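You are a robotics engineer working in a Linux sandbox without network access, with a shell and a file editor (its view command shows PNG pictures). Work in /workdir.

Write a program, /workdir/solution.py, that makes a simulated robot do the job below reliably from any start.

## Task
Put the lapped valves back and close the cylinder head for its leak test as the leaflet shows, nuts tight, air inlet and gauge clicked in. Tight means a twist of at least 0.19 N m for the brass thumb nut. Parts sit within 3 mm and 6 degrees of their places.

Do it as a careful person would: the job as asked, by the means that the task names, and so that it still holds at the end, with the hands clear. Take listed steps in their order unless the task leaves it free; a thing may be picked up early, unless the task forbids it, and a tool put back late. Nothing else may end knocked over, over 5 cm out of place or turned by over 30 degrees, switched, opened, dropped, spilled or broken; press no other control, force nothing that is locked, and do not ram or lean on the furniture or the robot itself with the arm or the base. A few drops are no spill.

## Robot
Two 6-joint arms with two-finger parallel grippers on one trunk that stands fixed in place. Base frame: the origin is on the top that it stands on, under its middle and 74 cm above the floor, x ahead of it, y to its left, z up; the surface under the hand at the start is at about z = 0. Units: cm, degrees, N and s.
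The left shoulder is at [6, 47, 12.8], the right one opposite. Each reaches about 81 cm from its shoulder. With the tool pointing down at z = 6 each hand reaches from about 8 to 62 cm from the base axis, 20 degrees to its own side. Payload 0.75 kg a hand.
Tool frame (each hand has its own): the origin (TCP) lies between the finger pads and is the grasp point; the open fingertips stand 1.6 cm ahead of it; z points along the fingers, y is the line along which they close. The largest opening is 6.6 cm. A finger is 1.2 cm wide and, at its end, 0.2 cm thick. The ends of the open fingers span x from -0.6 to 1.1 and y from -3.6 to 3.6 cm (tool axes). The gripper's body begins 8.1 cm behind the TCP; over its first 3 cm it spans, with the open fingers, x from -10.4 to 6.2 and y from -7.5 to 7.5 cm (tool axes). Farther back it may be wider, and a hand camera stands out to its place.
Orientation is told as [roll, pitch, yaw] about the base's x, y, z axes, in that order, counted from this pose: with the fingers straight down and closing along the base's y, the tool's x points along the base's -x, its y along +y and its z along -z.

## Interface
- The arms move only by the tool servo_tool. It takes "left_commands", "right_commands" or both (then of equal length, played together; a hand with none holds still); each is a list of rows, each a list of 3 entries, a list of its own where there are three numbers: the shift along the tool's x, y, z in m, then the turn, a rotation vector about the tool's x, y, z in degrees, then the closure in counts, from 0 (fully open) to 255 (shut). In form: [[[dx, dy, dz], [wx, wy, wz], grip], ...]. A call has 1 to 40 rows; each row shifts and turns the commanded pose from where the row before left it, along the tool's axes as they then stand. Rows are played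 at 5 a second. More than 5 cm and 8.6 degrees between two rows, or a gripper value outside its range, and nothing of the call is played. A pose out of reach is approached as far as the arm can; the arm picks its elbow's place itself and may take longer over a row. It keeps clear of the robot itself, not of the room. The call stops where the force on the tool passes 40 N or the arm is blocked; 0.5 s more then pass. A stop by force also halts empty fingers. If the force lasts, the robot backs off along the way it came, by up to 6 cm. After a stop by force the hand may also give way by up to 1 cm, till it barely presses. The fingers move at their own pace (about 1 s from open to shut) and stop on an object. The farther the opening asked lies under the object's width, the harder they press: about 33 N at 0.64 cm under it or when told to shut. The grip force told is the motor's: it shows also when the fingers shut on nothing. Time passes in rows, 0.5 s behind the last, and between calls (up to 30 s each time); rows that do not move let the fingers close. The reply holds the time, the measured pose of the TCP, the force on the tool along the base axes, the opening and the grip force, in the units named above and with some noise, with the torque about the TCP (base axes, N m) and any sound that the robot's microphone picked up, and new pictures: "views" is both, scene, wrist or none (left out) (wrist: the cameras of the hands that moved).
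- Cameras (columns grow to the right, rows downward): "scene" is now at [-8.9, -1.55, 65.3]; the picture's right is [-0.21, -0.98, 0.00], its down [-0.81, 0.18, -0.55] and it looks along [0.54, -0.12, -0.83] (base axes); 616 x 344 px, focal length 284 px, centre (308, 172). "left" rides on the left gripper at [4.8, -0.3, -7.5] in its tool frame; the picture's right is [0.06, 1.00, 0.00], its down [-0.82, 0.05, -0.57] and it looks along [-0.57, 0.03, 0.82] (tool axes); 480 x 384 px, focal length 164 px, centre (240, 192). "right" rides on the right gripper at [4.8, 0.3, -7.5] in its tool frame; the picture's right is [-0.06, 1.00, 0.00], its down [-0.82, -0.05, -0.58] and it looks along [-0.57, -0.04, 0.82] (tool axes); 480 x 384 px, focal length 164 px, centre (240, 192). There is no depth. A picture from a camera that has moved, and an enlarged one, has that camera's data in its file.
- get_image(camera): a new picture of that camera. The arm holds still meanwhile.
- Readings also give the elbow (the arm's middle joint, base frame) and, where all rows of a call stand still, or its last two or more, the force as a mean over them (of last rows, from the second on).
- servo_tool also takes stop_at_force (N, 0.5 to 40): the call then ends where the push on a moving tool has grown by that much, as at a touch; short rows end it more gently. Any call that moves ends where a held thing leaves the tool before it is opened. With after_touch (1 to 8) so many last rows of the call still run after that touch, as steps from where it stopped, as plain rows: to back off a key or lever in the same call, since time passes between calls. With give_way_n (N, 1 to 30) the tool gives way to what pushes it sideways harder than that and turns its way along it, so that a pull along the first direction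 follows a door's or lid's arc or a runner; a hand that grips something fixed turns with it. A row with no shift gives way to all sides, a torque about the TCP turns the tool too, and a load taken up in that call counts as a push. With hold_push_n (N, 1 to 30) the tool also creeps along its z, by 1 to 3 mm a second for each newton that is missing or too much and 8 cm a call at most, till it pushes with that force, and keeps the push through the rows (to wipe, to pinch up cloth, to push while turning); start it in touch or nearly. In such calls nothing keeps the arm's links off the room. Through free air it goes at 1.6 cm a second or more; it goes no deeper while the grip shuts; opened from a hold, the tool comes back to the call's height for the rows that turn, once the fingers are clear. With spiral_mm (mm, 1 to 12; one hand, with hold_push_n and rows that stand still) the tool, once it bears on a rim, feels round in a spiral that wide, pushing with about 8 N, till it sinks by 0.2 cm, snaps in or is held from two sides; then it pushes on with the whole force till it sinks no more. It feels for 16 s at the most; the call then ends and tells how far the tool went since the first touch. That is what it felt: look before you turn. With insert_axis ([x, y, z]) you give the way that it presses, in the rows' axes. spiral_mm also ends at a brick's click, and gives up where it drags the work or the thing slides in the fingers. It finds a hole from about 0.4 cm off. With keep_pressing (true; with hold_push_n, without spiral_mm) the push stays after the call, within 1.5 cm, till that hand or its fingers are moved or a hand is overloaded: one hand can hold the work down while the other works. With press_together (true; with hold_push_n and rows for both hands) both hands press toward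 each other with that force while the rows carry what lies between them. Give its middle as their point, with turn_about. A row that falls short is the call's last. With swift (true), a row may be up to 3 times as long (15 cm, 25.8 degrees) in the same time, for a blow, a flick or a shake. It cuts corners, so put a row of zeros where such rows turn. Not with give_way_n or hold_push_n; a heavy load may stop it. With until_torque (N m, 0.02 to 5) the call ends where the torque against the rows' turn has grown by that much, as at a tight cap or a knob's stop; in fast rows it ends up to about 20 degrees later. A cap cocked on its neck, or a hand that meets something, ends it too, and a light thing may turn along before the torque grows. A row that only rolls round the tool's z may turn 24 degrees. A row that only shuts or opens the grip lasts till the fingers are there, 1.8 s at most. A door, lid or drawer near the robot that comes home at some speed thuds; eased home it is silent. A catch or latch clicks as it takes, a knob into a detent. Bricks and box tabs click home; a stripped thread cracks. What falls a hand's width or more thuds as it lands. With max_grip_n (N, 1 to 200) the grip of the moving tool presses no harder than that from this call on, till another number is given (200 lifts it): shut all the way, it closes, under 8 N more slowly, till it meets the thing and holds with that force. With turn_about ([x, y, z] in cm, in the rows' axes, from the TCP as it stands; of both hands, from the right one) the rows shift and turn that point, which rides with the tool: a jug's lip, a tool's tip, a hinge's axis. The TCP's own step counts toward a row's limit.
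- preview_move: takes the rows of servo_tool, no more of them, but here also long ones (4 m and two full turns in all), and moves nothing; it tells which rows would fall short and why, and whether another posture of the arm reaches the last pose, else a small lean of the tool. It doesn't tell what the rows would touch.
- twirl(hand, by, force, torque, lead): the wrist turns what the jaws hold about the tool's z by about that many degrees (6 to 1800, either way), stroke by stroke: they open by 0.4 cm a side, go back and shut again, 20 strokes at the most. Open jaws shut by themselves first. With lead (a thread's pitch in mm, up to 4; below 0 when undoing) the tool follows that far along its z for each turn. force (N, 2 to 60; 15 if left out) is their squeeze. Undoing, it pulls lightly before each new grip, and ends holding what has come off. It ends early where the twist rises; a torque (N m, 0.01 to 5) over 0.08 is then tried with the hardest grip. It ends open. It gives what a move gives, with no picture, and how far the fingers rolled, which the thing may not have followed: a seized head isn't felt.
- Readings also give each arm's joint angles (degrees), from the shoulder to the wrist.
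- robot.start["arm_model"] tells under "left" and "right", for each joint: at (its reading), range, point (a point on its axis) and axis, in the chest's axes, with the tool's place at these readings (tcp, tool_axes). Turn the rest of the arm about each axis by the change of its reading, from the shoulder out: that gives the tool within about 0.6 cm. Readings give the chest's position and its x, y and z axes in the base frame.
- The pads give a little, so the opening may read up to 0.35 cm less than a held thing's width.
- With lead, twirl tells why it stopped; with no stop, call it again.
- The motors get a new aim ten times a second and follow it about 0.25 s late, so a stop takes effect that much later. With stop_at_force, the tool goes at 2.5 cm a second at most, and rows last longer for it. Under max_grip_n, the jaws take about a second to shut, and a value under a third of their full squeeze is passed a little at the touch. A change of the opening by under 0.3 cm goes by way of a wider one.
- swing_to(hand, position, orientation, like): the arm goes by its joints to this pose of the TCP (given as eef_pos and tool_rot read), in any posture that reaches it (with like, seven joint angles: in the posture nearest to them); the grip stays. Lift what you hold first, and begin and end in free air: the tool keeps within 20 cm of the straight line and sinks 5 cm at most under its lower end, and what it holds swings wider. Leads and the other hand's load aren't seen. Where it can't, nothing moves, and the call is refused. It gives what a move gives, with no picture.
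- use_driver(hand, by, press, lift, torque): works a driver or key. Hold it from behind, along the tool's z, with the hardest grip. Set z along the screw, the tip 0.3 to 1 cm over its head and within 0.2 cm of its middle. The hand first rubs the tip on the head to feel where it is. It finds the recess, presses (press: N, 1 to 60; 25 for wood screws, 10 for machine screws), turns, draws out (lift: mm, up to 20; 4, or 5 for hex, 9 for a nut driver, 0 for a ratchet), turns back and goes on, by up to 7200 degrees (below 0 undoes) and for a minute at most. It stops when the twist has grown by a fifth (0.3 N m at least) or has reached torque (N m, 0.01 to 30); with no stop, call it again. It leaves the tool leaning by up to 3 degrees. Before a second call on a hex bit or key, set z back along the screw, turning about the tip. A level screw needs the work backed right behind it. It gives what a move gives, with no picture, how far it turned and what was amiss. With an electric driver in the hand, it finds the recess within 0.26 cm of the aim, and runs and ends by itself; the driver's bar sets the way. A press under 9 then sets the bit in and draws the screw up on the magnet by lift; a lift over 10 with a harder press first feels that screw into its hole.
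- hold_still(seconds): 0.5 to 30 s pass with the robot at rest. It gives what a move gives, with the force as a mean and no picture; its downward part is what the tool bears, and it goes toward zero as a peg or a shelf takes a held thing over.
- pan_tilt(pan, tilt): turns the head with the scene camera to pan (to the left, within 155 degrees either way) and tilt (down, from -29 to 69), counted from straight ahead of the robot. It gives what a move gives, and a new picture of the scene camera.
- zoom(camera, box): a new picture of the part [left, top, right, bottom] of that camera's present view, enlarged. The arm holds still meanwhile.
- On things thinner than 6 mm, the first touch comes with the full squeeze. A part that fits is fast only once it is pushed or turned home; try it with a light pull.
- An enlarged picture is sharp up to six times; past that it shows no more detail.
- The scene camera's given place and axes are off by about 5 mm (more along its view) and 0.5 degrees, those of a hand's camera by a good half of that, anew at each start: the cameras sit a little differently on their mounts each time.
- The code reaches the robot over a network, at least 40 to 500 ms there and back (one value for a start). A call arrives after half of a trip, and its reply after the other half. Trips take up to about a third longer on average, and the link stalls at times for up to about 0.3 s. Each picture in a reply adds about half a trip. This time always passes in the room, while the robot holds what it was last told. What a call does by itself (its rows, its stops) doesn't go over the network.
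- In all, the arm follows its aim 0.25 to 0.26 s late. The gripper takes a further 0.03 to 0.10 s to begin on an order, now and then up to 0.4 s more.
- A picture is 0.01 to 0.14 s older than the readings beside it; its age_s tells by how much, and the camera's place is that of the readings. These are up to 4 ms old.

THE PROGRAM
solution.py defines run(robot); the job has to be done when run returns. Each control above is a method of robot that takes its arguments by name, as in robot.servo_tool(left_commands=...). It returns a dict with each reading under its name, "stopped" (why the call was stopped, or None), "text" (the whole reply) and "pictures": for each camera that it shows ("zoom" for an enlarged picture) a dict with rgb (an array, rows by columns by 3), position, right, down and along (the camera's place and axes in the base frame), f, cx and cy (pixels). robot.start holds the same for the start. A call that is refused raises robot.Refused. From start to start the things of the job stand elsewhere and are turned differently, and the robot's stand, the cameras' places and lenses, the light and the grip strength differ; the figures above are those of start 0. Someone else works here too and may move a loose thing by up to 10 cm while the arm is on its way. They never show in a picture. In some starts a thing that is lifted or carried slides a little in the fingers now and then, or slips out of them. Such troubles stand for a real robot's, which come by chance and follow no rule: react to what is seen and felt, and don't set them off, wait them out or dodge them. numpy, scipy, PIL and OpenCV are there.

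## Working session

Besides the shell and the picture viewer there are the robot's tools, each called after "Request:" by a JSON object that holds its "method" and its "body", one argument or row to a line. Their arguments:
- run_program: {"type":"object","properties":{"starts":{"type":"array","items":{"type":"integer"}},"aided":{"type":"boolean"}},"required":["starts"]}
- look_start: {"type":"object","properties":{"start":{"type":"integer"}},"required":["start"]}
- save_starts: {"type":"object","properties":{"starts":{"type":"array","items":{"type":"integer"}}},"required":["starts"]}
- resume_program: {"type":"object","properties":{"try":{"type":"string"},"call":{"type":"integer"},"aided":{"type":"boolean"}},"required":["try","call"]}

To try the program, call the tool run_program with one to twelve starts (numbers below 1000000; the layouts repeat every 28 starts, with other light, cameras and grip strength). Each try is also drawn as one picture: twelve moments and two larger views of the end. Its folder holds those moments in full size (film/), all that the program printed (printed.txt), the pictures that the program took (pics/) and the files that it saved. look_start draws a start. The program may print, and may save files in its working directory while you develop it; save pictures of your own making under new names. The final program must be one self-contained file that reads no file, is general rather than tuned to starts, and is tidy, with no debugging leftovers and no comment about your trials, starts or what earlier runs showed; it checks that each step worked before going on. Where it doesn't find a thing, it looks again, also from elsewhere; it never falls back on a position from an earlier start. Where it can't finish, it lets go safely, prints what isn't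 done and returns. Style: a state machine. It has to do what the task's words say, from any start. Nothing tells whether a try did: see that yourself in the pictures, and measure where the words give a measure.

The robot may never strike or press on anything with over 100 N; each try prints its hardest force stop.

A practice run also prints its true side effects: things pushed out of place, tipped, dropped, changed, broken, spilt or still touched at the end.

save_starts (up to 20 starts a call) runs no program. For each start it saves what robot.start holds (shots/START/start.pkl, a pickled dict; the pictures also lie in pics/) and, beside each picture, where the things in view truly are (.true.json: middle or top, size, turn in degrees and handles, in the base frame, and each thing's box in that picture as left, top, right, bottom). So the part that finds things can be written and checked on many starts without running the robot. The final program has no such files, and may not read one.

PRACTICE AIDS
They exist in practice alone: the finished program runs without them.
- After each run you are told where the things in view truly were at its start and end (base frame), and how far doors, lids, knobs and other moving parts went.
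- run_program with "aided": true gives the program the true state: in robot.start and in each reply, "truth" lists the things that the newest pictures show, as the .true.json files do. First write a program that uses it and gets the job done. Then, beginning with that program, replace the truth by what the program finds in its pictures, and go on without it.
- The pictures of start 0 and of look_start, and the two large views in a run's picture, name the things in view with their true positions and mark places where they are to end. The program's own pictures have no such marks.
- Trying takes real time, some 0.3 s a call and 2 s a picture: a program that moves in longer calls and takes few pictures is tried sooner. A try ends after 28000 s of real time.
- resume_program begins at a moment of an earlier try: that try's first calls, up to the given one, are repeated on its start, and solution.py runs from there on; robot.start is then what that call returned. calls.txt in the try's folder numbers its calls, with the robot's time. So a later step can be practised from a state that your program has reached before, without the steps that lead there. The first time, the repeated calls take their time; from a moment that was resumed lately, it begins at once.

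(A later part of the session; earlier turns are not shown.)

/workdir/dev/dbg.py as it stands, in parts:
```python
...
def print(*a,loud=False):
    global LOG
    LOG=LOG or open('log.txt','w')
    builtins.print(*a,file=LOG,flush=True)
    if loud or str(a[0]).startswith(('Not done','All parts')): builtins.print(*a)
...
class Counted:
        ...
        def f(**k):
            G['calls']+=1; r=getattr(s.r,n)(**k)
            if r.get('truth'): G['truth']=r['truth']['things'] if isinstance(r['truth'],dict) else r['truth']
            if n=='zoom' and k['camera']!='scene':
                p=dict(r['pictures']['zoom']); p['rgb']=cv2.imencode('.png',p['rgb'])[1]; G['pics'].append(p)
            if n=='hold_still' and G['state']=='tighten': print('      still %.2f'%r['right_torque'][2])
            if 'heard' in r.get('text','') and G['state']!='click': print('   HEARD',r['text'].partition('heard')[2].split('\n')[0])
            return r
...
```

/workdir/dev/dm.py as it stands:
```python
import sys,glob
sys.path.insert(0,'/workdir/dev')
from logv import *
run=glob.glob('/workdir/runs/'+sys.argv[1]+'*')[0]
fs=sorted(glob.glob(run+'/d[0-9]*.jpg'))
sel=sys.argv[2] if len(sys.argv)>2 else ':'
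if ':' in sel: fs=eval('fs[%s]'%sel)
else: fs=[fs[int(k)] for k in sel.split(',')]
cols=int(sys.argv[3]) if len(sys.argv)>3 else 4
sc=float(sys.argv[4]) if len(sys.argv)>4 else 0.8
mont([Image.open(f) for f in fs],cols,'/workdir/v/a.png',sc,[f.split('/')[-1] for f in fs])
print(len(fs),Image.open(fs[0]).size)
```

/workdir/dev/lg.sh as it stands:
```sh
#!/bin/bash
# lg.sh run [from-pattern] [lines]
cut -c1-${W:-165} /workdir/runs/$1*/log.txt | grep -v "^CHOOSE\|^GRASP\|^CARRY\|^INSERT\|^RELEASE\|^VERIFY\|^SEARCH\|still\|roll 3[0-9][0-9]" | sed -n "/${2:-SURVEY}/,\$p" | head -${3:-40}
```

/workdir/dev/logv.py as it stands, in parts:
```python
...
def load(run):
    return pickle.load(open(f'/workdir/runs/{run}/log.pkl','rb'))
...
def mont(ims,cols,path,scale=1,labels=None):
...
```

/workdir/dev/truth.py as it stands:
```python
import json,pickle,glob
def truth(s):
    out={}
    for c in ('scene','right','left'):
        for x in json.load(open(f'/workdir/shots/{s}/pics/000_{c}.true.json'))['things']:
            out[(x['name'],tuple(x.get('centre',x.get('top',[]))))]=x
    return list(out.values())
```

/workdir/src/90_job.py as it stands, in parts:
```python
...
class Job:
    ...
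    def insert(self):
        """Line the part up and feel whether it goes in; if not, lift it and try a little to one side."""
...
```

View /workdir/v/a.png

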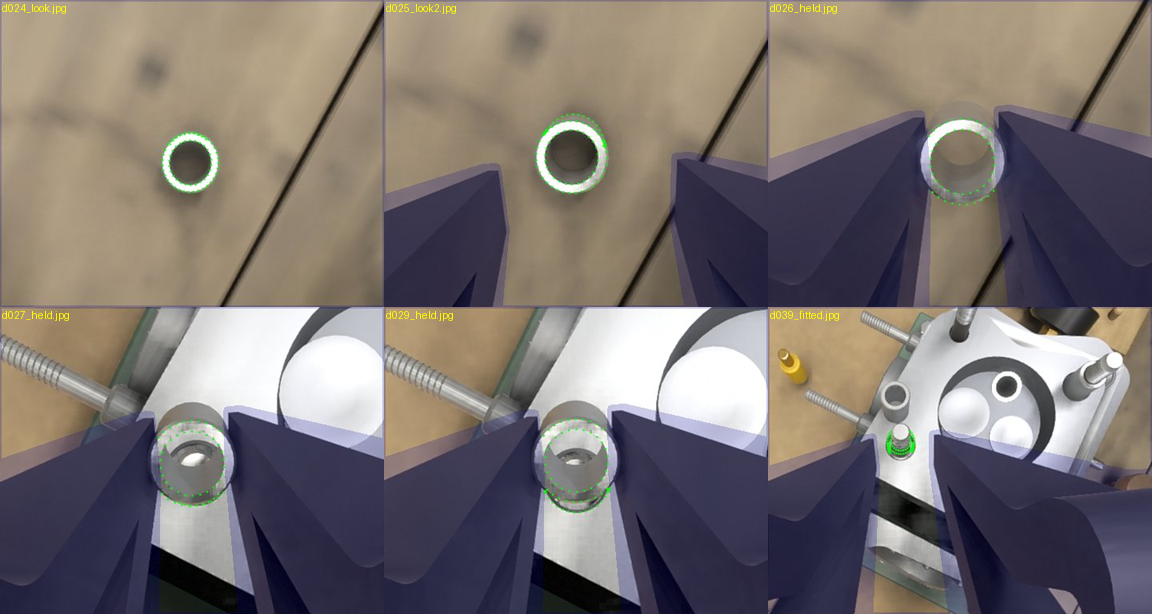

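```bash
cd /workdir; for s in 85 87 88 89 90 91 92 94; do echo "== $s"; python3 - $s <<'P'
import sys,re
L=open(f'/workdir/runs/030_start{sys.argv[1]}/log.txt').read().split('\n')
cur=''
for l in L:
    if l.startswith('   plan'): cur=l.split('[')[0][8:]
    m=re.match(r'   held \[(.*?)\] \[(.*?)\] (\S+) gap (\S+)',l)
    if m:
        d=[float(x) for x in m[1].split()]; r=[float(x) for x in m[2].split()]
        if max(map(abs,d))>0.2 or max(map(abs,r))>3.5 or float(m[3])<0.3: print(cur,l[8:110])
    if 'HEARD' in l or 'GAP' in l or 'NOT FOUND' in l or re.match(r'^[a-z_]+: ',l) or 'look2 False' in l: print(cur,l[:130])
P
done 2>&1 | cut -c1-150 | awk '/^==/{n=0} {n++; if(n<15)print}'
```

```text
== 85
small valve     GAP WRONG
== 87
thumb nut     look2 False [0.00 0.00 0.00] 0.01  true[7.13 -3.71 0.19] d71
== 88
small valve  carry: stopped in row 9 (right hand): the held thing left the tool; the commanded pose is now the measured one
small valve  [0.03 0.01 0.02] [3.80 -0.20 2.08] 0.67 gap 1.94  true[-0.82 0.89 0.12] d20
thumb nut  carry: stopped in row 11 (right hand): the held thing left the tool; the commanded pose is now the measured one
thumb nut  [-0.29 0.00 0.32] [-0.51 -0.29 -0.51] 0.80 gap 1.60  true[-0.63 0.76 0.48] d80
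gauge     look: NOT FOUND gauge [17.03 -31.99 2.09]  true[-0.73 0.89 0.01] d98
gauge     look: NOT FOUND gauge [14.49 -33.82 2.09]  true[1.81 2.72 0.01] d100
gauge     look: NOT FOUND gauge [16.97 -31.97 2.09]  true[-0.67 0.87 0.01] d108
gauge     look: NOT FOUND gauge [17.17 -9.07 2.09]  true[-0.87 -22.03 0.01] d110
gauge     look: NOT FOUND gauge [52.30 -10.38 2.09]  true[-36.00 -20.72 0.01] d117
gauge     look: NOT FOUND gauge [55.49 -63.29 2.09]  true[-39.19 32.19 0.01] d131
gauge     look: NOT FOUND gauge [13.03 -25.47 2.09]  true[3.27 -5.63 0.01] d138
== 89
small valve  [0.04 0.01 0.02] [5.31 0.18 2.68] 0.85 gap 1.93  true[-0.27 0.31 0.08] d10
dowel     look: NOT FOUND dowel [46.74 -1.83 1.00]  true[-0.24 0.33 0.00] d24
gauge  [0.03 -0.01 0.06] [-0.08 11.48 -0.05] 0.83 gap 4.04  true[-0.19 0.21 0.28] d77
gauge  [-0.16 -0.01 -0.04] [0.27 -16.09 0.12] 0.83 gap 4.02  true[-0.31 -0.32 -0.04] d78
gauge     look: NOT FOUND gauge [9.21 -16.52 2.50]  true[0.19 1.92 -0.40] d99
gauge  release: stopped in row 3 (left hand): the force on the tool passed its limit at 40 N (the readings are from after the stop); the 
gauge     look: NOT FOUND gauge [28.16 -47.36 2.68]  true[0.44 33.86 12.02] d133
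gauge     look: NOT FOUND gauge [51.16 -44.02 2.09]  true[-22.56 30.52 12.61] d140
== 90
thumb nut     look2 False [0.00 0.00 0.00] 0.01  true[-1.22 6.08 0.14] d89
air inlet  [0.01 -0.02 0.15] [0.33 5.23 0.12] 0.59 gap 1.25  true[-0.43 -0.07 0.28] d104
== 91
large valve     look: NOT FOUND large valve [10.79 -36.67 0.75]  true[30.11 28.17 -0.15] d3
dowel  [-0.10 0.01 -0.05] [0.54 -14.26 0.22] 0.69 gap 1.11  true[0.23 0.19 0.12] d26
dowel  [-0.09 0.00 0.15] [0.53 -4.94 0.34] 0.54 gap 1.11  true[0.59 -0.34 0.12] d29
seal  grasp: stopped in row 2 (right hand): the held thing left the tool; the commanded pose is now the measured one
plate  [0.08 0.01 0.09] [0.65 -7.21 0.22] 0.82 gap 2.17  true[0.35 -0.08 0.06] d142
plate  [0.06 -0.01 0.06] [-0.50 -5.17 -0.25] 0.93 gap 2.17  true[0.26 0.01 0.08] d144
thumb nut  screw: stopped in row 6 (right hand): the held thing left the tool; the commanded pose is now the measured one
thumb nut  screw: stopped in row 5 (right hand): the held thing left the tool; the commanded pose is now the measured one
thumb nut  screw: stopped in row 7 (right hand): the held thing left the tool; the commanded pose is now the measured one
== 92
small valve  [-0.05 0.01 -0.03] [-0.39 -11.05 -1.19] 0.76 gap 1.95  true[-0.49 -0.39 -0.07] d5
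dowel     look2 False [0.00 0.00 0.00] 0.01  true[-0.50 7.79 -0.01] d22
dowel  [-0.10 0.01 0.29] [-0.31 -0.65 0.03] 0.58 gap 1.09  true[-0.40 -0.40 -0.09] d26
plate     look: NOT FOUND plate [48.64 -3.13 1.40]  true[-1.44 0.53 0.00] d36
== 94
dowel  [-0.10 0.02 -0.20] [-0.31 -23.07 -0.15] 0.54 gap 1.10  true[0.14 -0.38 -0.19] d24
dowel  [-0.41 -0.01 -0.21] [-0.37 11.69 -0.21] 0.25 gap 1.08  true[-0.90 0.24 0.66] d26
plate  [0.08 0.02 0.05] [0.34 -5.49 -0.08] 0.71 gap 2.21  true[0.40 -0.00 0.06] d46
plate  [0.08 0.01 0.07] [0.15 -5.96 -0.03] 0.77 gap 2.20  true[0.43 -0.07 0.14] d52
plate  [0.06 -0.00 0.08] [-0.07 -7.36 -0.08] 0.81 gap 2.20  true[0.45 -0.04 0.09] d54
plate  [0.05 -0.00 0.08] [0.00 -8.08 -0.09] 0.79 gap 2.16  true[0.29 0.03 0.23] d62
plate  [0.12 0.01 -0.10] [0.12 -6.29 -0.15] 0.73 gap 2.21  true[0.37 -0.11 0.12] d70
plate  [0.02 0.00 0.05] [-0.13 -4.62 0.03] 0.70 gap 2.21  true[0.39 -0.03 0.06] d74
plate  [0.08 -0.00 0.11] [0.38 -7.01 -0.24] 0.80 gap 2.17  true[0.36 -0.08 0.11] d76
plate  [0.05 -0.00 0.09] [-0.01 -7.00 0.01] 0.82 gap 2.18  true[0.39 -0.07 0.13] d78
plate  [0.04 -0.00 0.09] [0.09 -7.73 -0.03] 0.83 gap 2.18  true[0.36 -0.09 0.13] d82
plate  [-0.01 0.01 0.07] [0.24 -7.45 0.18] 0.84 gap 2.18  true[0.43 -0.04 0.12] d84
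plate  set_down: out of reach
```

```bash
cd /workdir; grep -n "left the tool" runs/030_start88/log.txt | cut -c1-400; W=140 dev/lg.sh 030_start88 "plan small" 36 | grep -v "line off"; echo ......; grep -B8 -A28 "carry: stopped in row 11" runs/030_start88/log.txt | grep -v "line off\|^CHOOSE\|^GRASP\|^CARRY\|^INSERT\|^RELEASE\|^VERIFY\|^SEARCH" | cut -c1-140
```

```text
56:   text: ["right joints allow a turn about the tool's z of: [160.0, -180.0]", 'stopped in row 9 (right hand): the held thing left the tool; the commanded pose is now the measured one'] [8.54 -21.54 14.40] [85.91 -20.83 128.01 -1.43 65.84 13.49] [0.30 10.00 3.10]
57:carry: stopped in row 9 (right hand): the held thing left the tool; the commanded pose is now the measured one
170:   text: ["right joints allow a turn about the tool's z of: [170.0, -170.0]", 'stopped in row 11 (right hand): the held thing left the tool; the commanded pose is now the measured one'] [27.76 -38.29 16.17] [24.79 -21.67 124.79 -1.24 78.78 -0.37] [8.90 3.60 3.50]
171:carry: stopped in row 11 (right hand): the held thing left the tool; the commanded pose is now the measured one
   plan small valve [7.84 -14.61 0.66] -> small valve right lean 60 z6.7 depth 0.30 cost 2.0
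APPROACH t=67 c=37 real=93
   look large valve d [0.03 -0.24 -0.25] z 0.41 tilt 78 merit 0.65 d2
   plan large valve [7.87 -14.85 0.41] -> large valve right lean 68 z6.7 depth 0.30 cost 1.7
APPROACH t=86 c=40 real=106
   look large valve d [-0.05 -0.04 0.35] z 0.76 tilt 82 merit 0.58 d3
   look2 True [0.01 0.06 -0.18] 0.63  true[-0.84 0.94 0.12] d4
   at [0.05 0.08 -0.06] [-0.10 -7.70 1.90]
   held [-0.02 0.01 0.03] [-0.04 0.06 -0.10] 0.66 gap 2.33  true[-0.81 0.93 0.21] d5
   held [-0.02 0.00 0.03] [-0.01 -0.12 -0.01] 0.82 gap 2.33  true[-0.82 0.89 -0.07] d6
   site [0.07 -0.04 0.07 0.00 0.03 0.05] 0.86 n114 d7
   trim [0.09 -0.07 4.58] tilt 0.5 F [3.10 -0.30 3.50] 
   sunk [-0.01 -0.06 3.49] tilt 1.8 F [1.90 0.30 4.20] 
   down 2.4 [0.01 -0.05 2.33] tilt 0.3 F [2.30 -0.40 4.20] 
   fitted [0.00 -0.01 -0.01 0.13 0.12 -0.00] 0.80  true[-0.76 0.81 -0.07] d8
Fitted: large valve
   seen dowel [16.88 -10.84 1.00] t0 0.58 | small valve [20.26 -2.09 0.66] t81 0.40 | dowel [14.23 -14.56 0.57] t93 0.34 | dowel [14.24 -11.
   plan small valve [20.26 -2.09 0.66] -> bench right lean 82 z1.4 depth 0.30 cost 14.1
APPROACH t=146 c=60 real=271
   look small valve d [0.04 -0.04 0.40] z 1.05 tilt 75 merit 0.38 d10
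   look2 True [-0.09 -0.08 -0.19] 0.60  true[-0.82 0.91 0.14] d11
   at [-0.09 0.07 0.00] [0.60 2.70 5.20]
   held [0.06 -0.00 0.01] [0.03 -0.05 0.23] 0.66 gap 0.37  true[-0.84 0.90 0.12] d12
   held [-0.00 -0.00 0.01] [0.00 0.07 0.00] 0.63 gap 0.37  true[-0.89 0.83 0.11] d13
SET_DOWN t=192 c=70 real=294
   down -0.1 [0.13 0.12 -0.16] tilt 0.0 F [-0.10 2.20 10.30] 
   plan small valve [9.14 -17.90 0.65] -> small valve right lean 68 z6.7 depth 0.30 cost 2.1
APPROACH t=196 c=73 real=300
   look small valve d [-1.00 -0.04 -0.61] z 0.04 tilt 75 merit 0.56 d14
   look2 True [0.10 0.17 0.26] 0.63  true[-0.84 0.87 0.31] d15
   at [0.11 -0.05 0.08] [0.90 3.80 4.20]
   held [0.04 0.00 -0.05] [0.49 -1.95 1.45] 0.74 gap 1.92  true[-0.85 0.85 0.21] d16
   text: ["right joints allow a turn about the tool's z of: [160.0, -180.0]", 'stopped in row 9 (right hand): the held thing left the tool; 
carry: stopped in row 9 (right hand): the held thing left the tool; the commanded pose is now the measured one
......
APPROACH t=339 c=187 real=446
   look thumb nut d [-0.10 0.21 -0.03] z 2.37 tilt 0 merit 0.56 d48
   look2 True [-0.00 -0.02 0.03] 0.55  true[-0.82 0.76 0.00] d49
   at [0.09 0.06 0.04] [0.80 -1.10 4.80]
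   held [-0.07 0.00 0.02] [-0.05 -0.18 -0.00] 0.54 gap 2.25  true[-0.75 0.77 -0.03] d50
   text: ["right joints allow a turn about the tool's z of: [170.0, -170.0]", 'stopped in row 11 (right hand): the held thing left the tool;
carry: stopped in row 11 (right hand): the held thing left the tool; the commanded pose is now the measured one
RECOVER t=353 c=196 real=456
   plan thumb nut [41.91 -44.59 1.60] -> thumb nut 1 right lean 0 z2.6 depth 0.55 cost 0.0
APPROACH t=356 c=199 real=458
   look thumb nut d [-0.07 0.17 0.03] z 1.63 tilt 0 merit 0.66 d51
   look2 True [0.00 -0.01 -0.00] 0.55  true[-0.74 0.83 -0.03] d52
   at [0.12 0.11 -0.01] [2.40 -0.60 5.40]
   held [-0.08 0.01 0.02] [-0.20 0.01 0.00] 0.54 gap 2.25  true[-0.75 0.76 0.02] d53
   held [0.00 -0.00 0.00] [0.04 -0.02 -0.00] 0.41 gap 2.25  true[-0.68 0.72 0.09] d54
   site [-0.00 0.03 -0.04 0.07 -0.10 0.03] 0.64 n252 d55
   trim [0.03 -0.00 1.17] tilt 0.3 F [2.40 1.10 2.30] 
   sunk [0.05 -0.03 0.70] tilt 1.2 F [-2.60 -3.00 -1.00] 
SCREW t=372 c=216 real=472
   roll 163 q5 159.5 tip [-0.03 -0.24 2.56] tw 0.01 gap 2.25 34N [-5.10 -6.30 7.30] 
   roll 319 q5 159.2 tip [0.06 -0.05 2.34] tw 0.03 gap 2.24 18N [4.20 3.20 0.80] 
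   roll 320 q5 158.9 tip [0.04 -0.10 2.33] tw 0.08 gap 2.28 18N [2.80 3.00 -0.30] 
   roll 320 q5 159.2 tip [0.02 -0.15 2.34] tw 0.05 gap 2.28 19N [2.60 2.90 1.00] 
   roll 320 q5 159.1 tip [0.10 -0.01 2.26] tw 0.05 gap 2.29 19N [-5.10 -6.00 1.20] 
   roll 320 q5 158.7 tip [0.06 -0.03 2.34] tw 0.05 gap 2.30 19N [7.80 5.90 -0.60] 
   roll 319 q5 159.0 tip [0.03 -0.12 2.28] tw 0.05 gap 2.26 16N [5.70 5.00 0.60] 
   roll 319 q5 -30.4 tip [0.09 -0.02 2.30] tw -0.14 gap 2.32 19N [-4.00 -3.70 0.60] STOP
TIGHTEN t=436 c=235 real=514
   roll 3 q5 -30.4 tip [0.09 -0.02 2.29] tw 0.37 gap 2.26 32N [2.10 0.40 1.30] 
      still 0.29
      still 0.29
```

```bash
cd /workdir; sed -n 58,75p runs/030_start88/log.txt | cut -c1-190;  grep -n -B12 "d80" runs/030_start88/log.txt | cut -c1-170; python3 dev/dm.py 030_start88 14,15,16,17,18,80 3 0.7; ls runs/030_start88 | grep -v "^d[0-9]"
```

```text
RECOVER t=209 c=82 real=313
CHOOSE t=212 c=85 real=315
SEARCH t=212 c=85 real=315
   seen small valve [6.78 -21.82 0.66] t81 0.47 | gauge [17.03 -31.99 2.09] t90 0.47 | dowel [5.67 -19.13 0.57] t85 0.31 leaf 54.0 d17
CHOOSE t=215 c=87 real=320
   plan small valve [6.78 -21.82 0.66] -> small valve right lean 68 z6.7 depth 0.50 cost 1.8
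APPROACH t=215 c=87 real=322
   look small valve d [-0.07 -0.08 0.07] z 0.72 tilt 84 merit 0.50 d18
   look2 True [0.03 0.05 -0.19] 0.58  true[-0.83 0.85 0.17] d19
GRASP t=225 c=92 real=331
   at [-0.08 -0.16 0.05] [0.30 1.40 6.00]
   held [0.03 0.01 0.02] [3.80 -0.20 2.08] 0.67 gap 1.94  true[-0.82 0.89 0.12] d20
CARRY t=227 c=95 real=334
   held [0.00 0.00 -0.01] [-0.01 0.07 -0.02] 0.82 gap 1.94  true[-0.85 0.85 -0.07] d21
   site [0.06 -0.03 0.04 -0.06 -0.06 0.00] 0.81 n82 d22
INSERT t=235 c=98 real=342
   trim [0.10 0.02 4.67] tilt 0.2 F [1.40 0.00 4.60] 
   sunk [-0.07 -0.01 3.37] tilt 2.1 F [-0.10 0.70 3.70] 
324-   fitted [0.01 0.02 -0.01 -0.11 -0.23 0.00] 0.59  true[-0.72 0.77 0.07] d76
325-Fitted: thumb nut 3
326-CHOOSE t=677 c=376 real=761
327-SEARCH t=677 c=376 real=761
328-   seen thumb nut [26.77 -47.73 2.40] t180 0.53 leaf 54.0 d77
329-CHOOSE t=680 c=378 real=766
330-   plan thumb nut [26.77 -47.73 2.40] -> bench right lean -135 z0.9 depth 0.55 cost 20.5
331-APPROACH t=680 c=378 real=772
332-   look thumb nut d [-0.08 0.03 0.02] z 2.42 tilt 180 merit 0.50 d78
333-   look2 True [0.03 -0.01 -0.08] 0.48  true[-0.72 0.80 0.05] d79
334-GRASP t=690 c=383 real=778
335-   at [-0.05 -0.07 0.00] [9.70 -0.10 -4.00]
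336:   held [-0.29 0.00 0.32] [-0.51 -0.29 -0.51] 0.80 gap 1.60  true[-0.63 0.76 0.48] d80
6 (480, 384)
calls.txt
film
film.png
log.txt
pics
printed.txt
rec.pkl
solution.py
```

View /workdir/v/a.png

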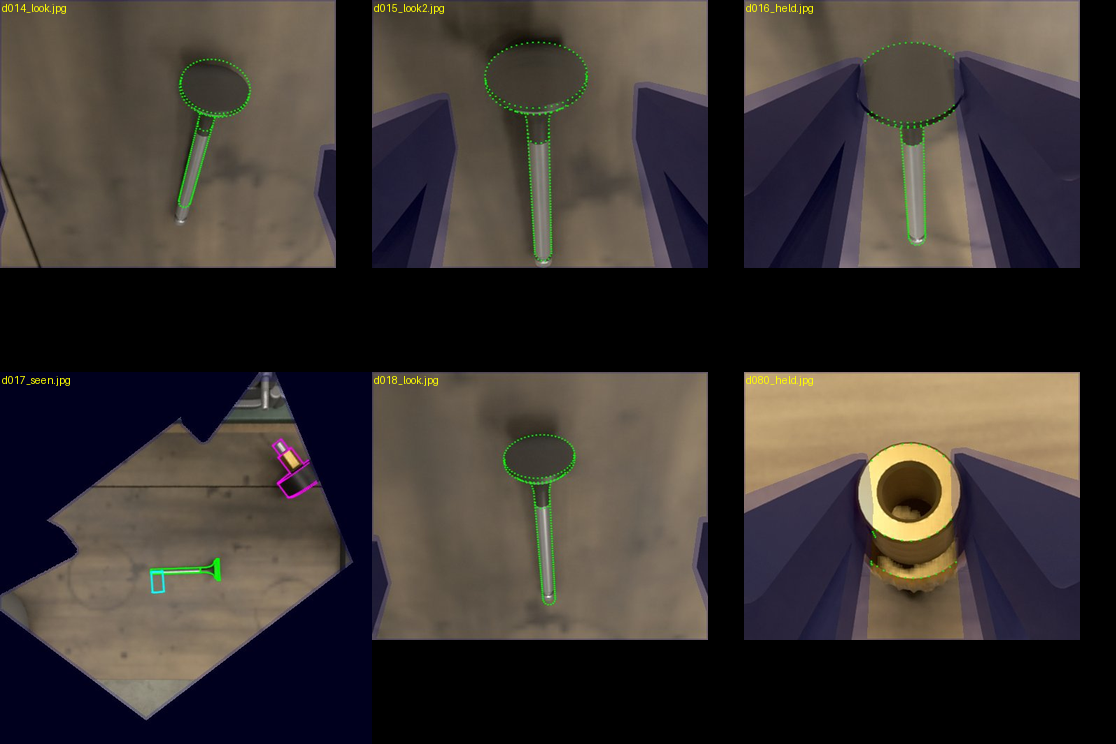

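```bash
cd /workdir; W=150 dev/lg.sh 030_start89 "plan gauge" 32 | grep -v "line off"; echo ....; grep -B14 -A12 "passed its limit at 40 N (the readings are from after the stop); the c" runs/030_start89/log.txt | grep -v "line off\|^CHOOSE\|^GRASP\|^CARRY\|^INSERT\|^VERIFY\|^SEARCH" | cut -c1-170 | head -50
```

```text
   plan gauge [38.34 -17.79 1.57] -> gauge right lean 30 z4.0 depth 0.40 cost 2.9
APPROACH t=804 c=453 real=840
   look gauge d [0.00 0.01 -0.11] z 1.46 tilt 65 merit 0.76 d75
   look2 True [-0.03 0.09 0.09] 0.60  true[-0.01 -0.02 -0.04] d76
   at [0.02 0.01 -0.06] [1.10 0.70 -7.40]
   held [0.03 -0.01 0.06] [-0.08 11.48 -0.05] 0.83 gap 4.04  true[-0.19 0.21 0.28] d77
   held [-0.16 -0.01 -0.04] [0.27 -16.09 0.12] 0.83 gap 4.02  true[-0.31 -0.32 -0.04] d78
   site [0.04 0.00 0.02 0.15 0.30 -0.05] 0.64 n430 d79
   trim [-0.05 -0.01 1.56] tilt 0.2 F [-2.60 -5.40 -1.10] 
   sunk [-0.08 -0.08 1.08] tilt 0.9 F [-0.90 -1.90 5.60] 
   sunk [-0.08 -0.07 1.06] tilt 1.0 F [-5.60 -9.40 10.20] 
   held [-0.00 -0.00 0.00] [0.02 -0.16 0.01] 0.82 gap 4.02  true[-0.02 -0.24 -0.01] d80
   site [0.01 0.03 0.05 -0.01 0.19 0.01] 0.53 n293 d81
   trim [-0.03 0.02 1.71] tilt 0.4 F [-0.40 0.50 0.30] 
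   sunk [0.04 -0.00 1.00] tilt 1.3 F [-4.50 -9.00 1.50] 
   sunk [0.05 0.00 0.99] tilt 1.5 F [-4.00 -5.90 9.00] 
   held [-0.00 -0.00 -0.00] [0.02 -0.04 0.01] 0.82 gap 4.02  true[-0.05 -0.29 0.03] d82
   site [0.02 0.03 0.05 -0.00 0.18 -0.02] 0.54 n256 d83
   trim [0.04 -0.08 1.54] tilt 0.2 F [-3.00 -7.20 -1.10] 
   sunk [0.15 0.09 1.00] tilt 0.9 F [-2.80 -5.40 6.30] 
   sunk [0.16 0.11 0.98] tilt 1.4 F [-5.60 -9.20 10.80] 
   held [0.00 0.00 -0.00] [0.02 -0.03 0.01] 0.82 gap 4.02  true[-0.08 -0.32 0.06] d84
   site [0.01 0.04 0.05 0.04 0.16 -0.04] 0.56 n250 d85
   trim [-0.13 0.02 1.73] tilt 0.2 F [-4.50 -13.10 -4.80] 
   sunk [-0.19 0.12 0.98] tilt 1.4 F [-4.50 -11.50 2.20] 
   sunk [-0.18 0.15 0.96] tilt 1.7 F [-3.50 -8.60 7.00] 
   held [-0.00 0.00 -0.00] [0.02 -0.06 0.01] 0.82 gap 4.02  true[-0.06 -0.28 0.00] d86
   site [-0.00 0.03 0.05 0.03 0.19 -0.03] 0.53 n262 d87
   trim [-0.03 0.13 1.38] tilt 0.1 F [0.50 2.70 2.90] 
   sunk [-0.05 0.16 0.97] tilt 0.8 F [-3.70 -7.80 6.30] 
   sunk [-0.08 0.17 0.94] tilt 1.5 F [-5.10 -10.20 8.60] 
   held [-0.00 -0.00 -0.00] [0.02 0.04 0.01] 0.82 gap 4.02  true[-0.05 -0.27 -0.00] d88
....
   held [-0.00 0.00 -0.00] [0.01 0.03 0.05] 0.69 gap 4.05  true[-0.37 0.05 -0.02] d104
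   site [0.15 -0.04 -0.05 -0.10 -0.04 0.13] 0.65 n303 d105
   trim [-0.01 0.03 1.51] tilt 0.2 F [-8.90 11.60 -1.00] 
   sunk [-0.00 0.03 1.12] tilt 0.2 F [2.40 -1.90 4.50] 
   sunk [0.02 0.01 0.50] tilt 0.8 F [-9.20 12.80 0.50] 
CLICK t=968 c=607 real=1042
   down 0.2 [0.02 0.01 0.20] tilt 0.1 F [18.90 -25.20 -3.60] 
   down -0.3 [0.00 -0.01 0.18] tilt 0.6 F [5.20 -6.70 5.30] 
   down -0.6 [0.03 -0.04 0.10] tilt 0.8 F [6.70 -9.30 6.90]  snap
RELEASE t=970 c=610 real=1048
   text: ["left joints allow a turn about the tool's z of: [250.0, -90.0]", 'stops so far: 1, the hardest at 40 N', 'stopped in row 3 (left hand): the force on the tool p
release: stopped in row 3 (left hand): the force on the tool passed its limit at 40 N (the readings are from after the stop); the commanded pose is now the measured one
RECOVER t=973 c=612 real=1050
   seen  leaf 54.3 d106
   seen  leaf 54.3 d107
   seen  leaf 54.3 d108
```

```bash
cd /workdir; python3 - <<'P'
import sys,glob
sys.path.insert(0,'dev')
from logv import *
fs=[glob.glob('runs/030_start88/d%03d*'%k)[0] for k in (98,108)]+[glob.glob('runs/030_start89/d%03d*'%k)[0] for k in (24,77,78,99)]+[glob.glob('runs/030_start92/d%03d*'%k)[0] for k in (5,36)]
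mont([Image.open(f) for f in fs],4,'v/a.png',0.7,[f[9:] for f in fs])
P
```

```text
(no output)
```

View /workdir/v/a.png

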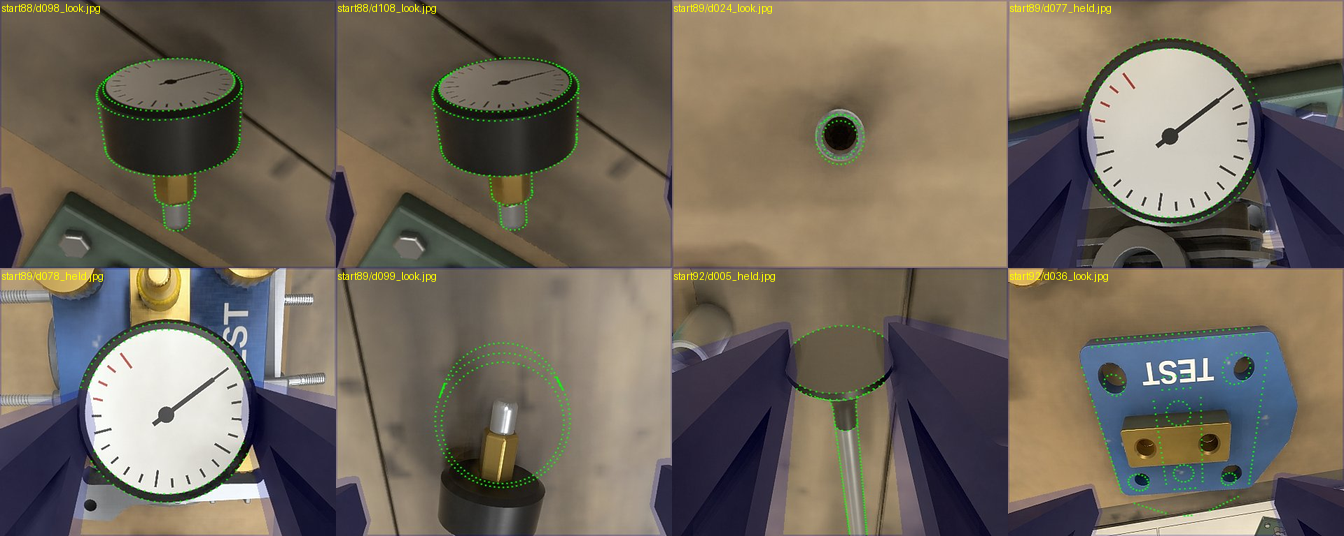

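```bash
cd /workdir; sed -n '/Fitted: thumb nut 4/,$p' runs/030_start92/log.txt | grep -v "^CHOOSE\|^GRASP\|^CARRY\|^INSERT\|^VERIFY" | cut -c1-170 | head -30; tail -3 runs/030_start92/log.txt; for s in 87 90; do grep -v "line off" runs/030_start$s/log.txt | grep "^Fitted\|^FINISH\|plan\|TIGHTEN" | cut -c1-100 | awk '{printf "%s; ", $0} END{print ""}' | sed 's/   plan //g; s/ real=[0-9]*//g; s/Fitted: [a-z0-9 ]*;/OK;/g; s/\[[^]]*\]//g' ; done
```

```text
Fitted: thumb nut 4
SEARCH t=909 c=470 real=896
   seen gauge [11.65 2.14 2.50] t0 0.37 leaf 54.6 d81
SEARCH t=912 c=472 real=901
   seen  leaf 54.6 d82
SEARCH t=917 c=474 real=908
   seen  leaf 54.6 d83
SEARCH t=923 c=476 real=913
   seen gauge [11.60 -25.25 1.57] t62 0.33 leaf 54.6 d84
SEARCH t=929 c=478 real=919
   seen gauge [11.70 1.73 2.50] t0 0.47 leaf 54.6 d85
SEARCH t=941 c=481 real=929
   seen  leaf 54.6 d86
SEARCH t=947 c=483 real=938
   seen gauge [52.25 -25.14 2.09] t86 0.35 leaf 54.6 d87
SEARCH t=956 c=485 real=945
   seen  leaf 54.6 d88
SEARCH t=962 c=487 real=951
   seen  leaf 54.6 d89
SEARCH t=967 c=489 real=956
   seen gauge [11.84 1.95 2.50] t0 0.78 leaf 54.6 d90
SEARCH t=975 c=491 real=963
   seen air inlet [39.14 -13.78 0.70] t94 0.31 leaf 54.6 d91
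SEARCH t=981 c=493 real=970
   seen gauge [52.17 -37.99 2.09] t80 0.36 leaf 54.6 d92
SEARCH t=986 c=495 real=976
   seen gauge [51.95 -0.34 1.57] t64 0.35 leaf 54.6 d93
SEARCH t=993 c=497 real=982
   seen  leaf 54.6 d94
SEARCH t=998 c=499 real=987
CHOOSE t=1208 c=563 real=1187
FINISH t=1208 c=563 real=1187
Not done: air inlet, gauge
large valve  -> large valve right lean 68 z6.7 depth 0.30 cost 2.1; small valve  -> small valve right lean 68 z6.7 depth 0.30 cost 2.7; OK; large valve  -> large valve right lean 68 z6.7 depth 0.30 cost 3.6; OK; dowel  -> dowel 1 right lean 15 z1.6 depth 0.45 cost 0.9; OK; dowel  -> dowel 2 right lean 15 z1.6 depth 0.45 cost 0.9; OK; seal  -> seal right lean 8 z0.1 depth 0.45 cost 0.8; OK; plate  -> plate right lean 0 z2.2 depth 0.65 cost 0.3; OK; thumb nut  -> thumb nut 1 right lean 0 z2.6 depth 0.55 cost 0.0; TIGHTEN t=341 c=197; OK; thumb nut  -> thumb nut 2 right lean 0 z2.6 depth 0.55 cost 0.0; TIGHTEN t=429 c=236; OK; thumb nut  -> bench right lean -135 z0.9 depth 0.55 cost 20.3; thumb nut  -> thumb nut 3 right lean 0 z2.6 depth 0.30 cost 3.0; TIGHTEN t=531 c=281; OK; thumb nut  -> bench right lean 15 z2.6 depth 0.55 cost 4.2; thumb nut  -> bench right lean 90 z2.6 depth 0.55 cost 16.6; thumb nut  -> bench right lean -60 z2.6 depth 0.30 cost 7.4; thumb nut  -> thumb nut 4 right lean 0 z2.6 depth 0.55 cost 0.0; TIGHTEN t=948 c=435; OK; air inlet  -> air inlet right lean 8 z2.4 depth 0.45 cost 1.0; OK; gauge  -> gauge right lean 0 z4.0 depth 0.80 cost 0.7; OK; FINISH t=1012 c=488; 
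large valve  -> large valve right lean 82 z6.7 depth 0.55 cost 3.2; OK; small valve  -> small valve right lean 68 z6.7 depth 0.30 cost 5.4; OK; dowel  -> dowel 1 right lean 15 z1.6 depth 0.45 cost 0.9; OK; dowel  -> dowel 2 right lean 0 z1.6 depth 0.45 cost 1.4; OK; seal  -> seal right lean -8 z0.1 depth 0.45 cost 1.9; OK; plate  -> plate right lean 0 z2.2 depth 0.65 cost 0.4; OK; thumb nut  -> thumb nut 1 right lean 0 z2.6 depth 0.55 cost 0.0; TIGHTEN t=384 c=210; OK; thumb nut  -> thumb nut 2 right lean 0 z2.6 depth 0.55 cost 0.0; TIGHTEN t=470 c=251; OK; thumb nut  -> thumb nut 3 right lean 0 z2.6 depth 0.30 cost 1.3; TIGHTEN t=573 c=306; OK; thumb nut  -> bench right lean -15 z2.6 depth 0.55 cost 4.2; thumb nut  -> bench right lean -22 z2.6 depth 0.55 cost 4.4; thumb nut  -> thumb nut 4 right lean 0 z2.6 depth 0.55 cost 0.0; TIGHTEN t=931 c=439; OK; air inlet  -> air inlet right lean 15 z2.4 depth 0.45 cost 1.4; air inlet  -> air inlet right lean 22 z2.4 depth 0.45 cost 1.7; OK; gauge  -> gauge right lean -15 z4.0 depth 0.40 cost 1.3; OK; FINISH t=1017 c=505; 
```

```bash
cd /workdir; python3 dev/dm.py 030_start92 91,87,92,81 2 1.1; head -5 runs/030_start92/log.txt | cut -c1-600;  grep "air inlet" runs/030_start92/log.txt | cut -c1-200 | tail -5
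```

```text
4 (532, 532)
SURVEY t=0 c=0 real=0
   seen seal [41.73 13.02 1.35] t0 0.84 | gauge [11.93 1.92 2.50] t0 0.83 | plate [47.69 -2.12 1.40] t0 0.60 | dowel [19.19 21.68 1.00] t0 0.67 | thumb nut [9.77 -23.45 1.60] t0 0.63 | dowel [20.27 -9.58 1.00] t0 0.63 | large valve [15.89 -7.97 0.75] t80 0.53 | thumb nut [47.42 -31.18 1.60] t0 0.59 | small valve [24.18 21.69 0.75] t81 0.48 | thumb nut [44.35 -13.38 1.20] t89 0.33 leaf 54.6 d0
CALIBRATE t=8 c=15 real=56
   cal right 3 8 rms 0.62 [-0.48 -0.54 0.67 2.81 0.71 -0.30 0.28 -0.17 -0.08 -0.28 0.11 0.06 0.34 -0.03 0.05 0.13 1.23 0.15 -0.14] [162.5 159.  149.5]
SEARCH t=70 c=34 real=98
   seen thumb nut [42.54 -13.01 1.60] t0 0.81 | plate [48.64 -3.13 1.40] t0 0.43 | large valve [54.96 -9.31 0.75] t83 0.45 | large valve [55.86 -15.95 0.75] t86 0.41 | air inlet [39.65 -13.73 2.15] t0
   seen thumb nut [39.42 -6.86 1.60] t0 0.40 | air inlet [39.22 -13.84 2.15] t0 0.32 leaf 54.6 d70
   seen air inlet [39.14 -13.78 0.70] t94 0.31 leaf 54.6 d91
Not done: air inlet, gauge
```

View /workdir/v/a.png

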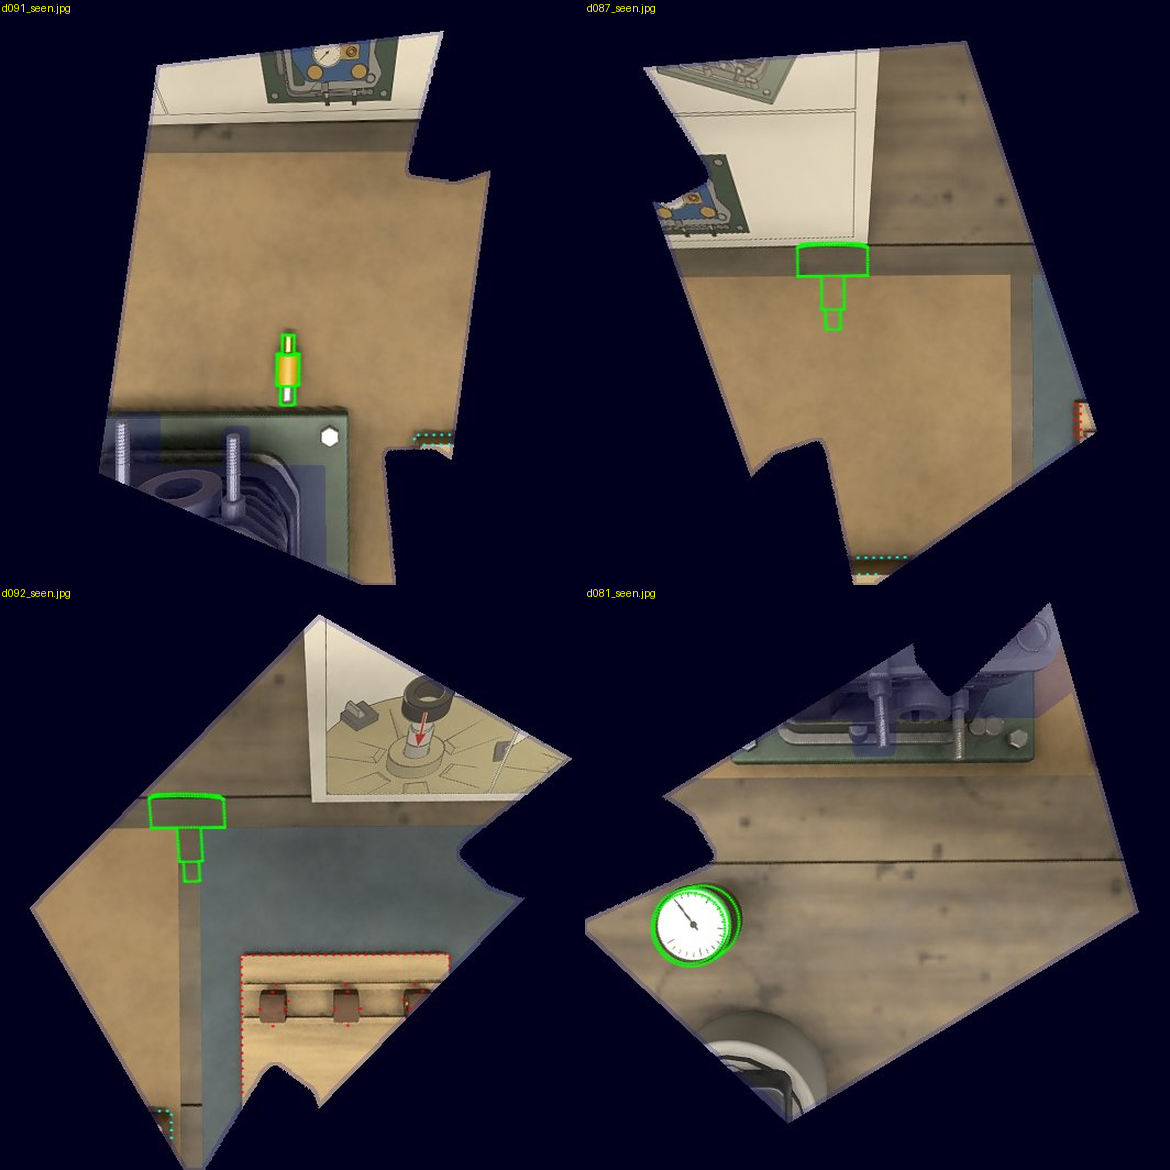

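```bash
cd /workdir; ls -l --time-style=+%H:%M runs/030_start*/rec.pkl runs/030_start*/d000* | awk '{print $5,$6,$7}'; cat dev/lib.py | head -40; cat dev/p4.py | head -30; python3 - <<'P'
import pickle
R=pickle.load(open('/workdir/runs/030_start88/rec.pkl','rb'))
r=[x for x in R if x['fn']=='take_in'][0]
for t in r['truth'][:6]: print(t)
P
```

```text
181694 16:17 runs/030_start85/d000_seen.jpg
13744055 16:47 runs/030_start85/rec.pkl
194457 16:17 runs/030_start87/d000_seen.jpg
31819644 16:33 runs/030_start87/rec.pkl
182809 16:17 runs/030_start88/d000_seen.jpg
35476049 16:37 runs/030_start88/rec.pkl
181482 16:17 runs/030_start89/d000_seen.jpg
38609336 16:38 runs/030_start89/rec.pkl
176276 16:17 runs/030_start90/d000_seen.jpg
29129686 16:34 runs/030_start90/rec.pkl
196807 16:17 runs/030_start91/d000_seen.jpg
40867036 16:42 runs/030_start91/rec.pkl
182266 16:17 runs/030_start92/d000_seen.jpg
31567733 16:36 runs/030_start92/rec.pkl
170706 16:17 runs/030_start94/d000_seen.jpg
23971077 16:32 runs/030_start94/rec.pkl
import glob,sys
sys.path.insert(0,'/workdir/dev')
from logv import *
from truth import truth
import json,time
np.set_printoptions(precision=2,suppress=True,linewidth=170)
for _f in sorted(glob.glob('/workdir/src/*.py')): exec(compile(open(_f).read(),_f,'exec'))
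def draw(view,items,scale=1,gamma=0.8):
    m=(255*(view.rgb/255.)**gamma).astype(np.uint8)
    m[view.hidden>0]=(m[view.hidden>0]*0.7+np.array([0,0,50])).astype(np.uint8)
    m=cv2.resize(m,None,fx=scale,fy=scale,interpolation=cv2.INTER_CUBIC)
    cols=[(0,255,0),(255,0,255),(0,255,255),(255,255,0),(255,0,0)]
    for k,(shape,T) in enumerate(items):
        for u in outline(shape,T,view)[1]:
            cv2.circle(m,tuple(int(v) for v in np.rint(((u+.5)*scale-.5)*16)),12,cols[k%5],-1,cv2.LINE_AA,4)
    return m
def crop(m,c,w,h=None):
    h=h or w
    return cv2.getRectSubPix(m,(int(w),int(h)),(float(c[0]),float(c[1])))
def bundle(make,params,obs,free,reaches=(4,3,2,2),prior=None,verbose=True):
    """make(params)->shape; obs: list of [views, pose, spread, expected]; refines params in `free` and poses"""
    params=dict(params); p0=dict(params)
    for reach in reaches:
        shape=make(params); n=len(free)
        H=np.diag([1/(prior or {}).get(k,0.2)**2 for k in free]); b=H@np.array([p0[k]-params[k] for k in free])
        alts=[make({**params,k:params[k]+1e-3}) for k in free]; sh=[]
        for o in obs:
            views,T,spread,exp=o
            T,share=fit(shape,T,views,spread,(reach,reach),exp); o[1]=T; sh.append(share)
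            A=np.zeros((n+6,n+6)); g=np.zeros(n+6)
            for v in views:
                pts,pix,nor,sg=outline(shape,T,v)
                if len(pts)==0: continue
                off,w,J=edge_terms(shape,T,v,reach)
                eye=apply(inverse(T),v.eye)
                cols=[]
                for a in alts:
                    ap=a.edges(eye)[0]; D=((ap[None]-pts[:,None])**2).sum(-1); idx=D.argmin(1)
                    cols.append(((v.project(apply(T,ap[idx]))-pix)*nor).sum(1)/1e-3*(D.min(1)<(4e-3)**2))
                Jp=np.stack(cols,1)
from n1 import *
def view_of(s):
    b=Bench(); r=Fake(s); lens=r.pan_tilt()['pictures']['scene']; cam=camera_pose(lens)
    views=[View(p,cam) for p in r.out]
    H,leaf,things,doubt=pickle.load(open('/tmp/bench%d.pkl'%s,'rb')); b.head=H; b.leaflets=leaf
    view=mosaic(views,WORK_AREA,0); white=np.median(deck_colours(view,H,HEAD),0); hide_known(view,b)
    return b,view,white,things
K={k.name:k for k in PARTS+BOARDS}
if __name__=='__main__':
    ims=[]
    for s in map(int,sys.argv[1:]):
        b,view,white,things=view_of(s)
        for k in BOARDS:
            t=max(sightings(view,white,k,b),key=lambda t:t.merit,default=None)
            if t: print(s,k.name,t.middle,'%.2f like %.2f'%(t.merit,likeness(view,white,t)))
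        ims.append(draw(view,[(K[n].shape,p) for n,p,m in things])[80:800])
    mont(ims,2,'/workdir/v/a.png',0.62,sys.argv[1:])
{'name': 'large lapped valve', 'centre': [7.0, -13.9, 0.7], 'size': [2.5, 2.5, 6.8], 'yaw': -29.0, 'tilt': 82, 'foot_top_z': [-1.2, 2.7]}
{'name': 'small lapped valve', 'centre': [19.4, -1.3, 1.0], 'size': [2.1, 2.1, 6.8], 'yaw': 45.0, 'tilt': 76, 'foot_top_z': [-0.8, 2.9]}
{'name': 'hollow dowel', 'centre': [44.5, 3.9, 1.0], 'size': [1.2, 1.2, 2.0], 'yaw': -48.0, 'tilt': 0, 'foot_top_z': [0.0, 2.0]}
{'name': 'red rubber seal', 'centre': [44.3, -11.5, 1.4], 'size': [10.8, 8.7, 0.3], 'yaw': -83.0, 'tilt': 0, 'foot_top_z': [1.2, 1.5]}
{'name': 'blue test plate', 'centre': [44.4, -32.8, 1.4], 'size': [10.8, 8.7, 2.8], 'yaw': -6.0, 'tilt': 0, 'foot_top_z': [0.0, 2.8]}
{'name': 'brass thumb nut', 'centre': [24.2, -45.9, 2.4], 'size': [2.4, 2.4, 3.2], 'yaw': 158.0, 'tilt': 0, 'foot_top_z': [0.8, 4.0]}
```

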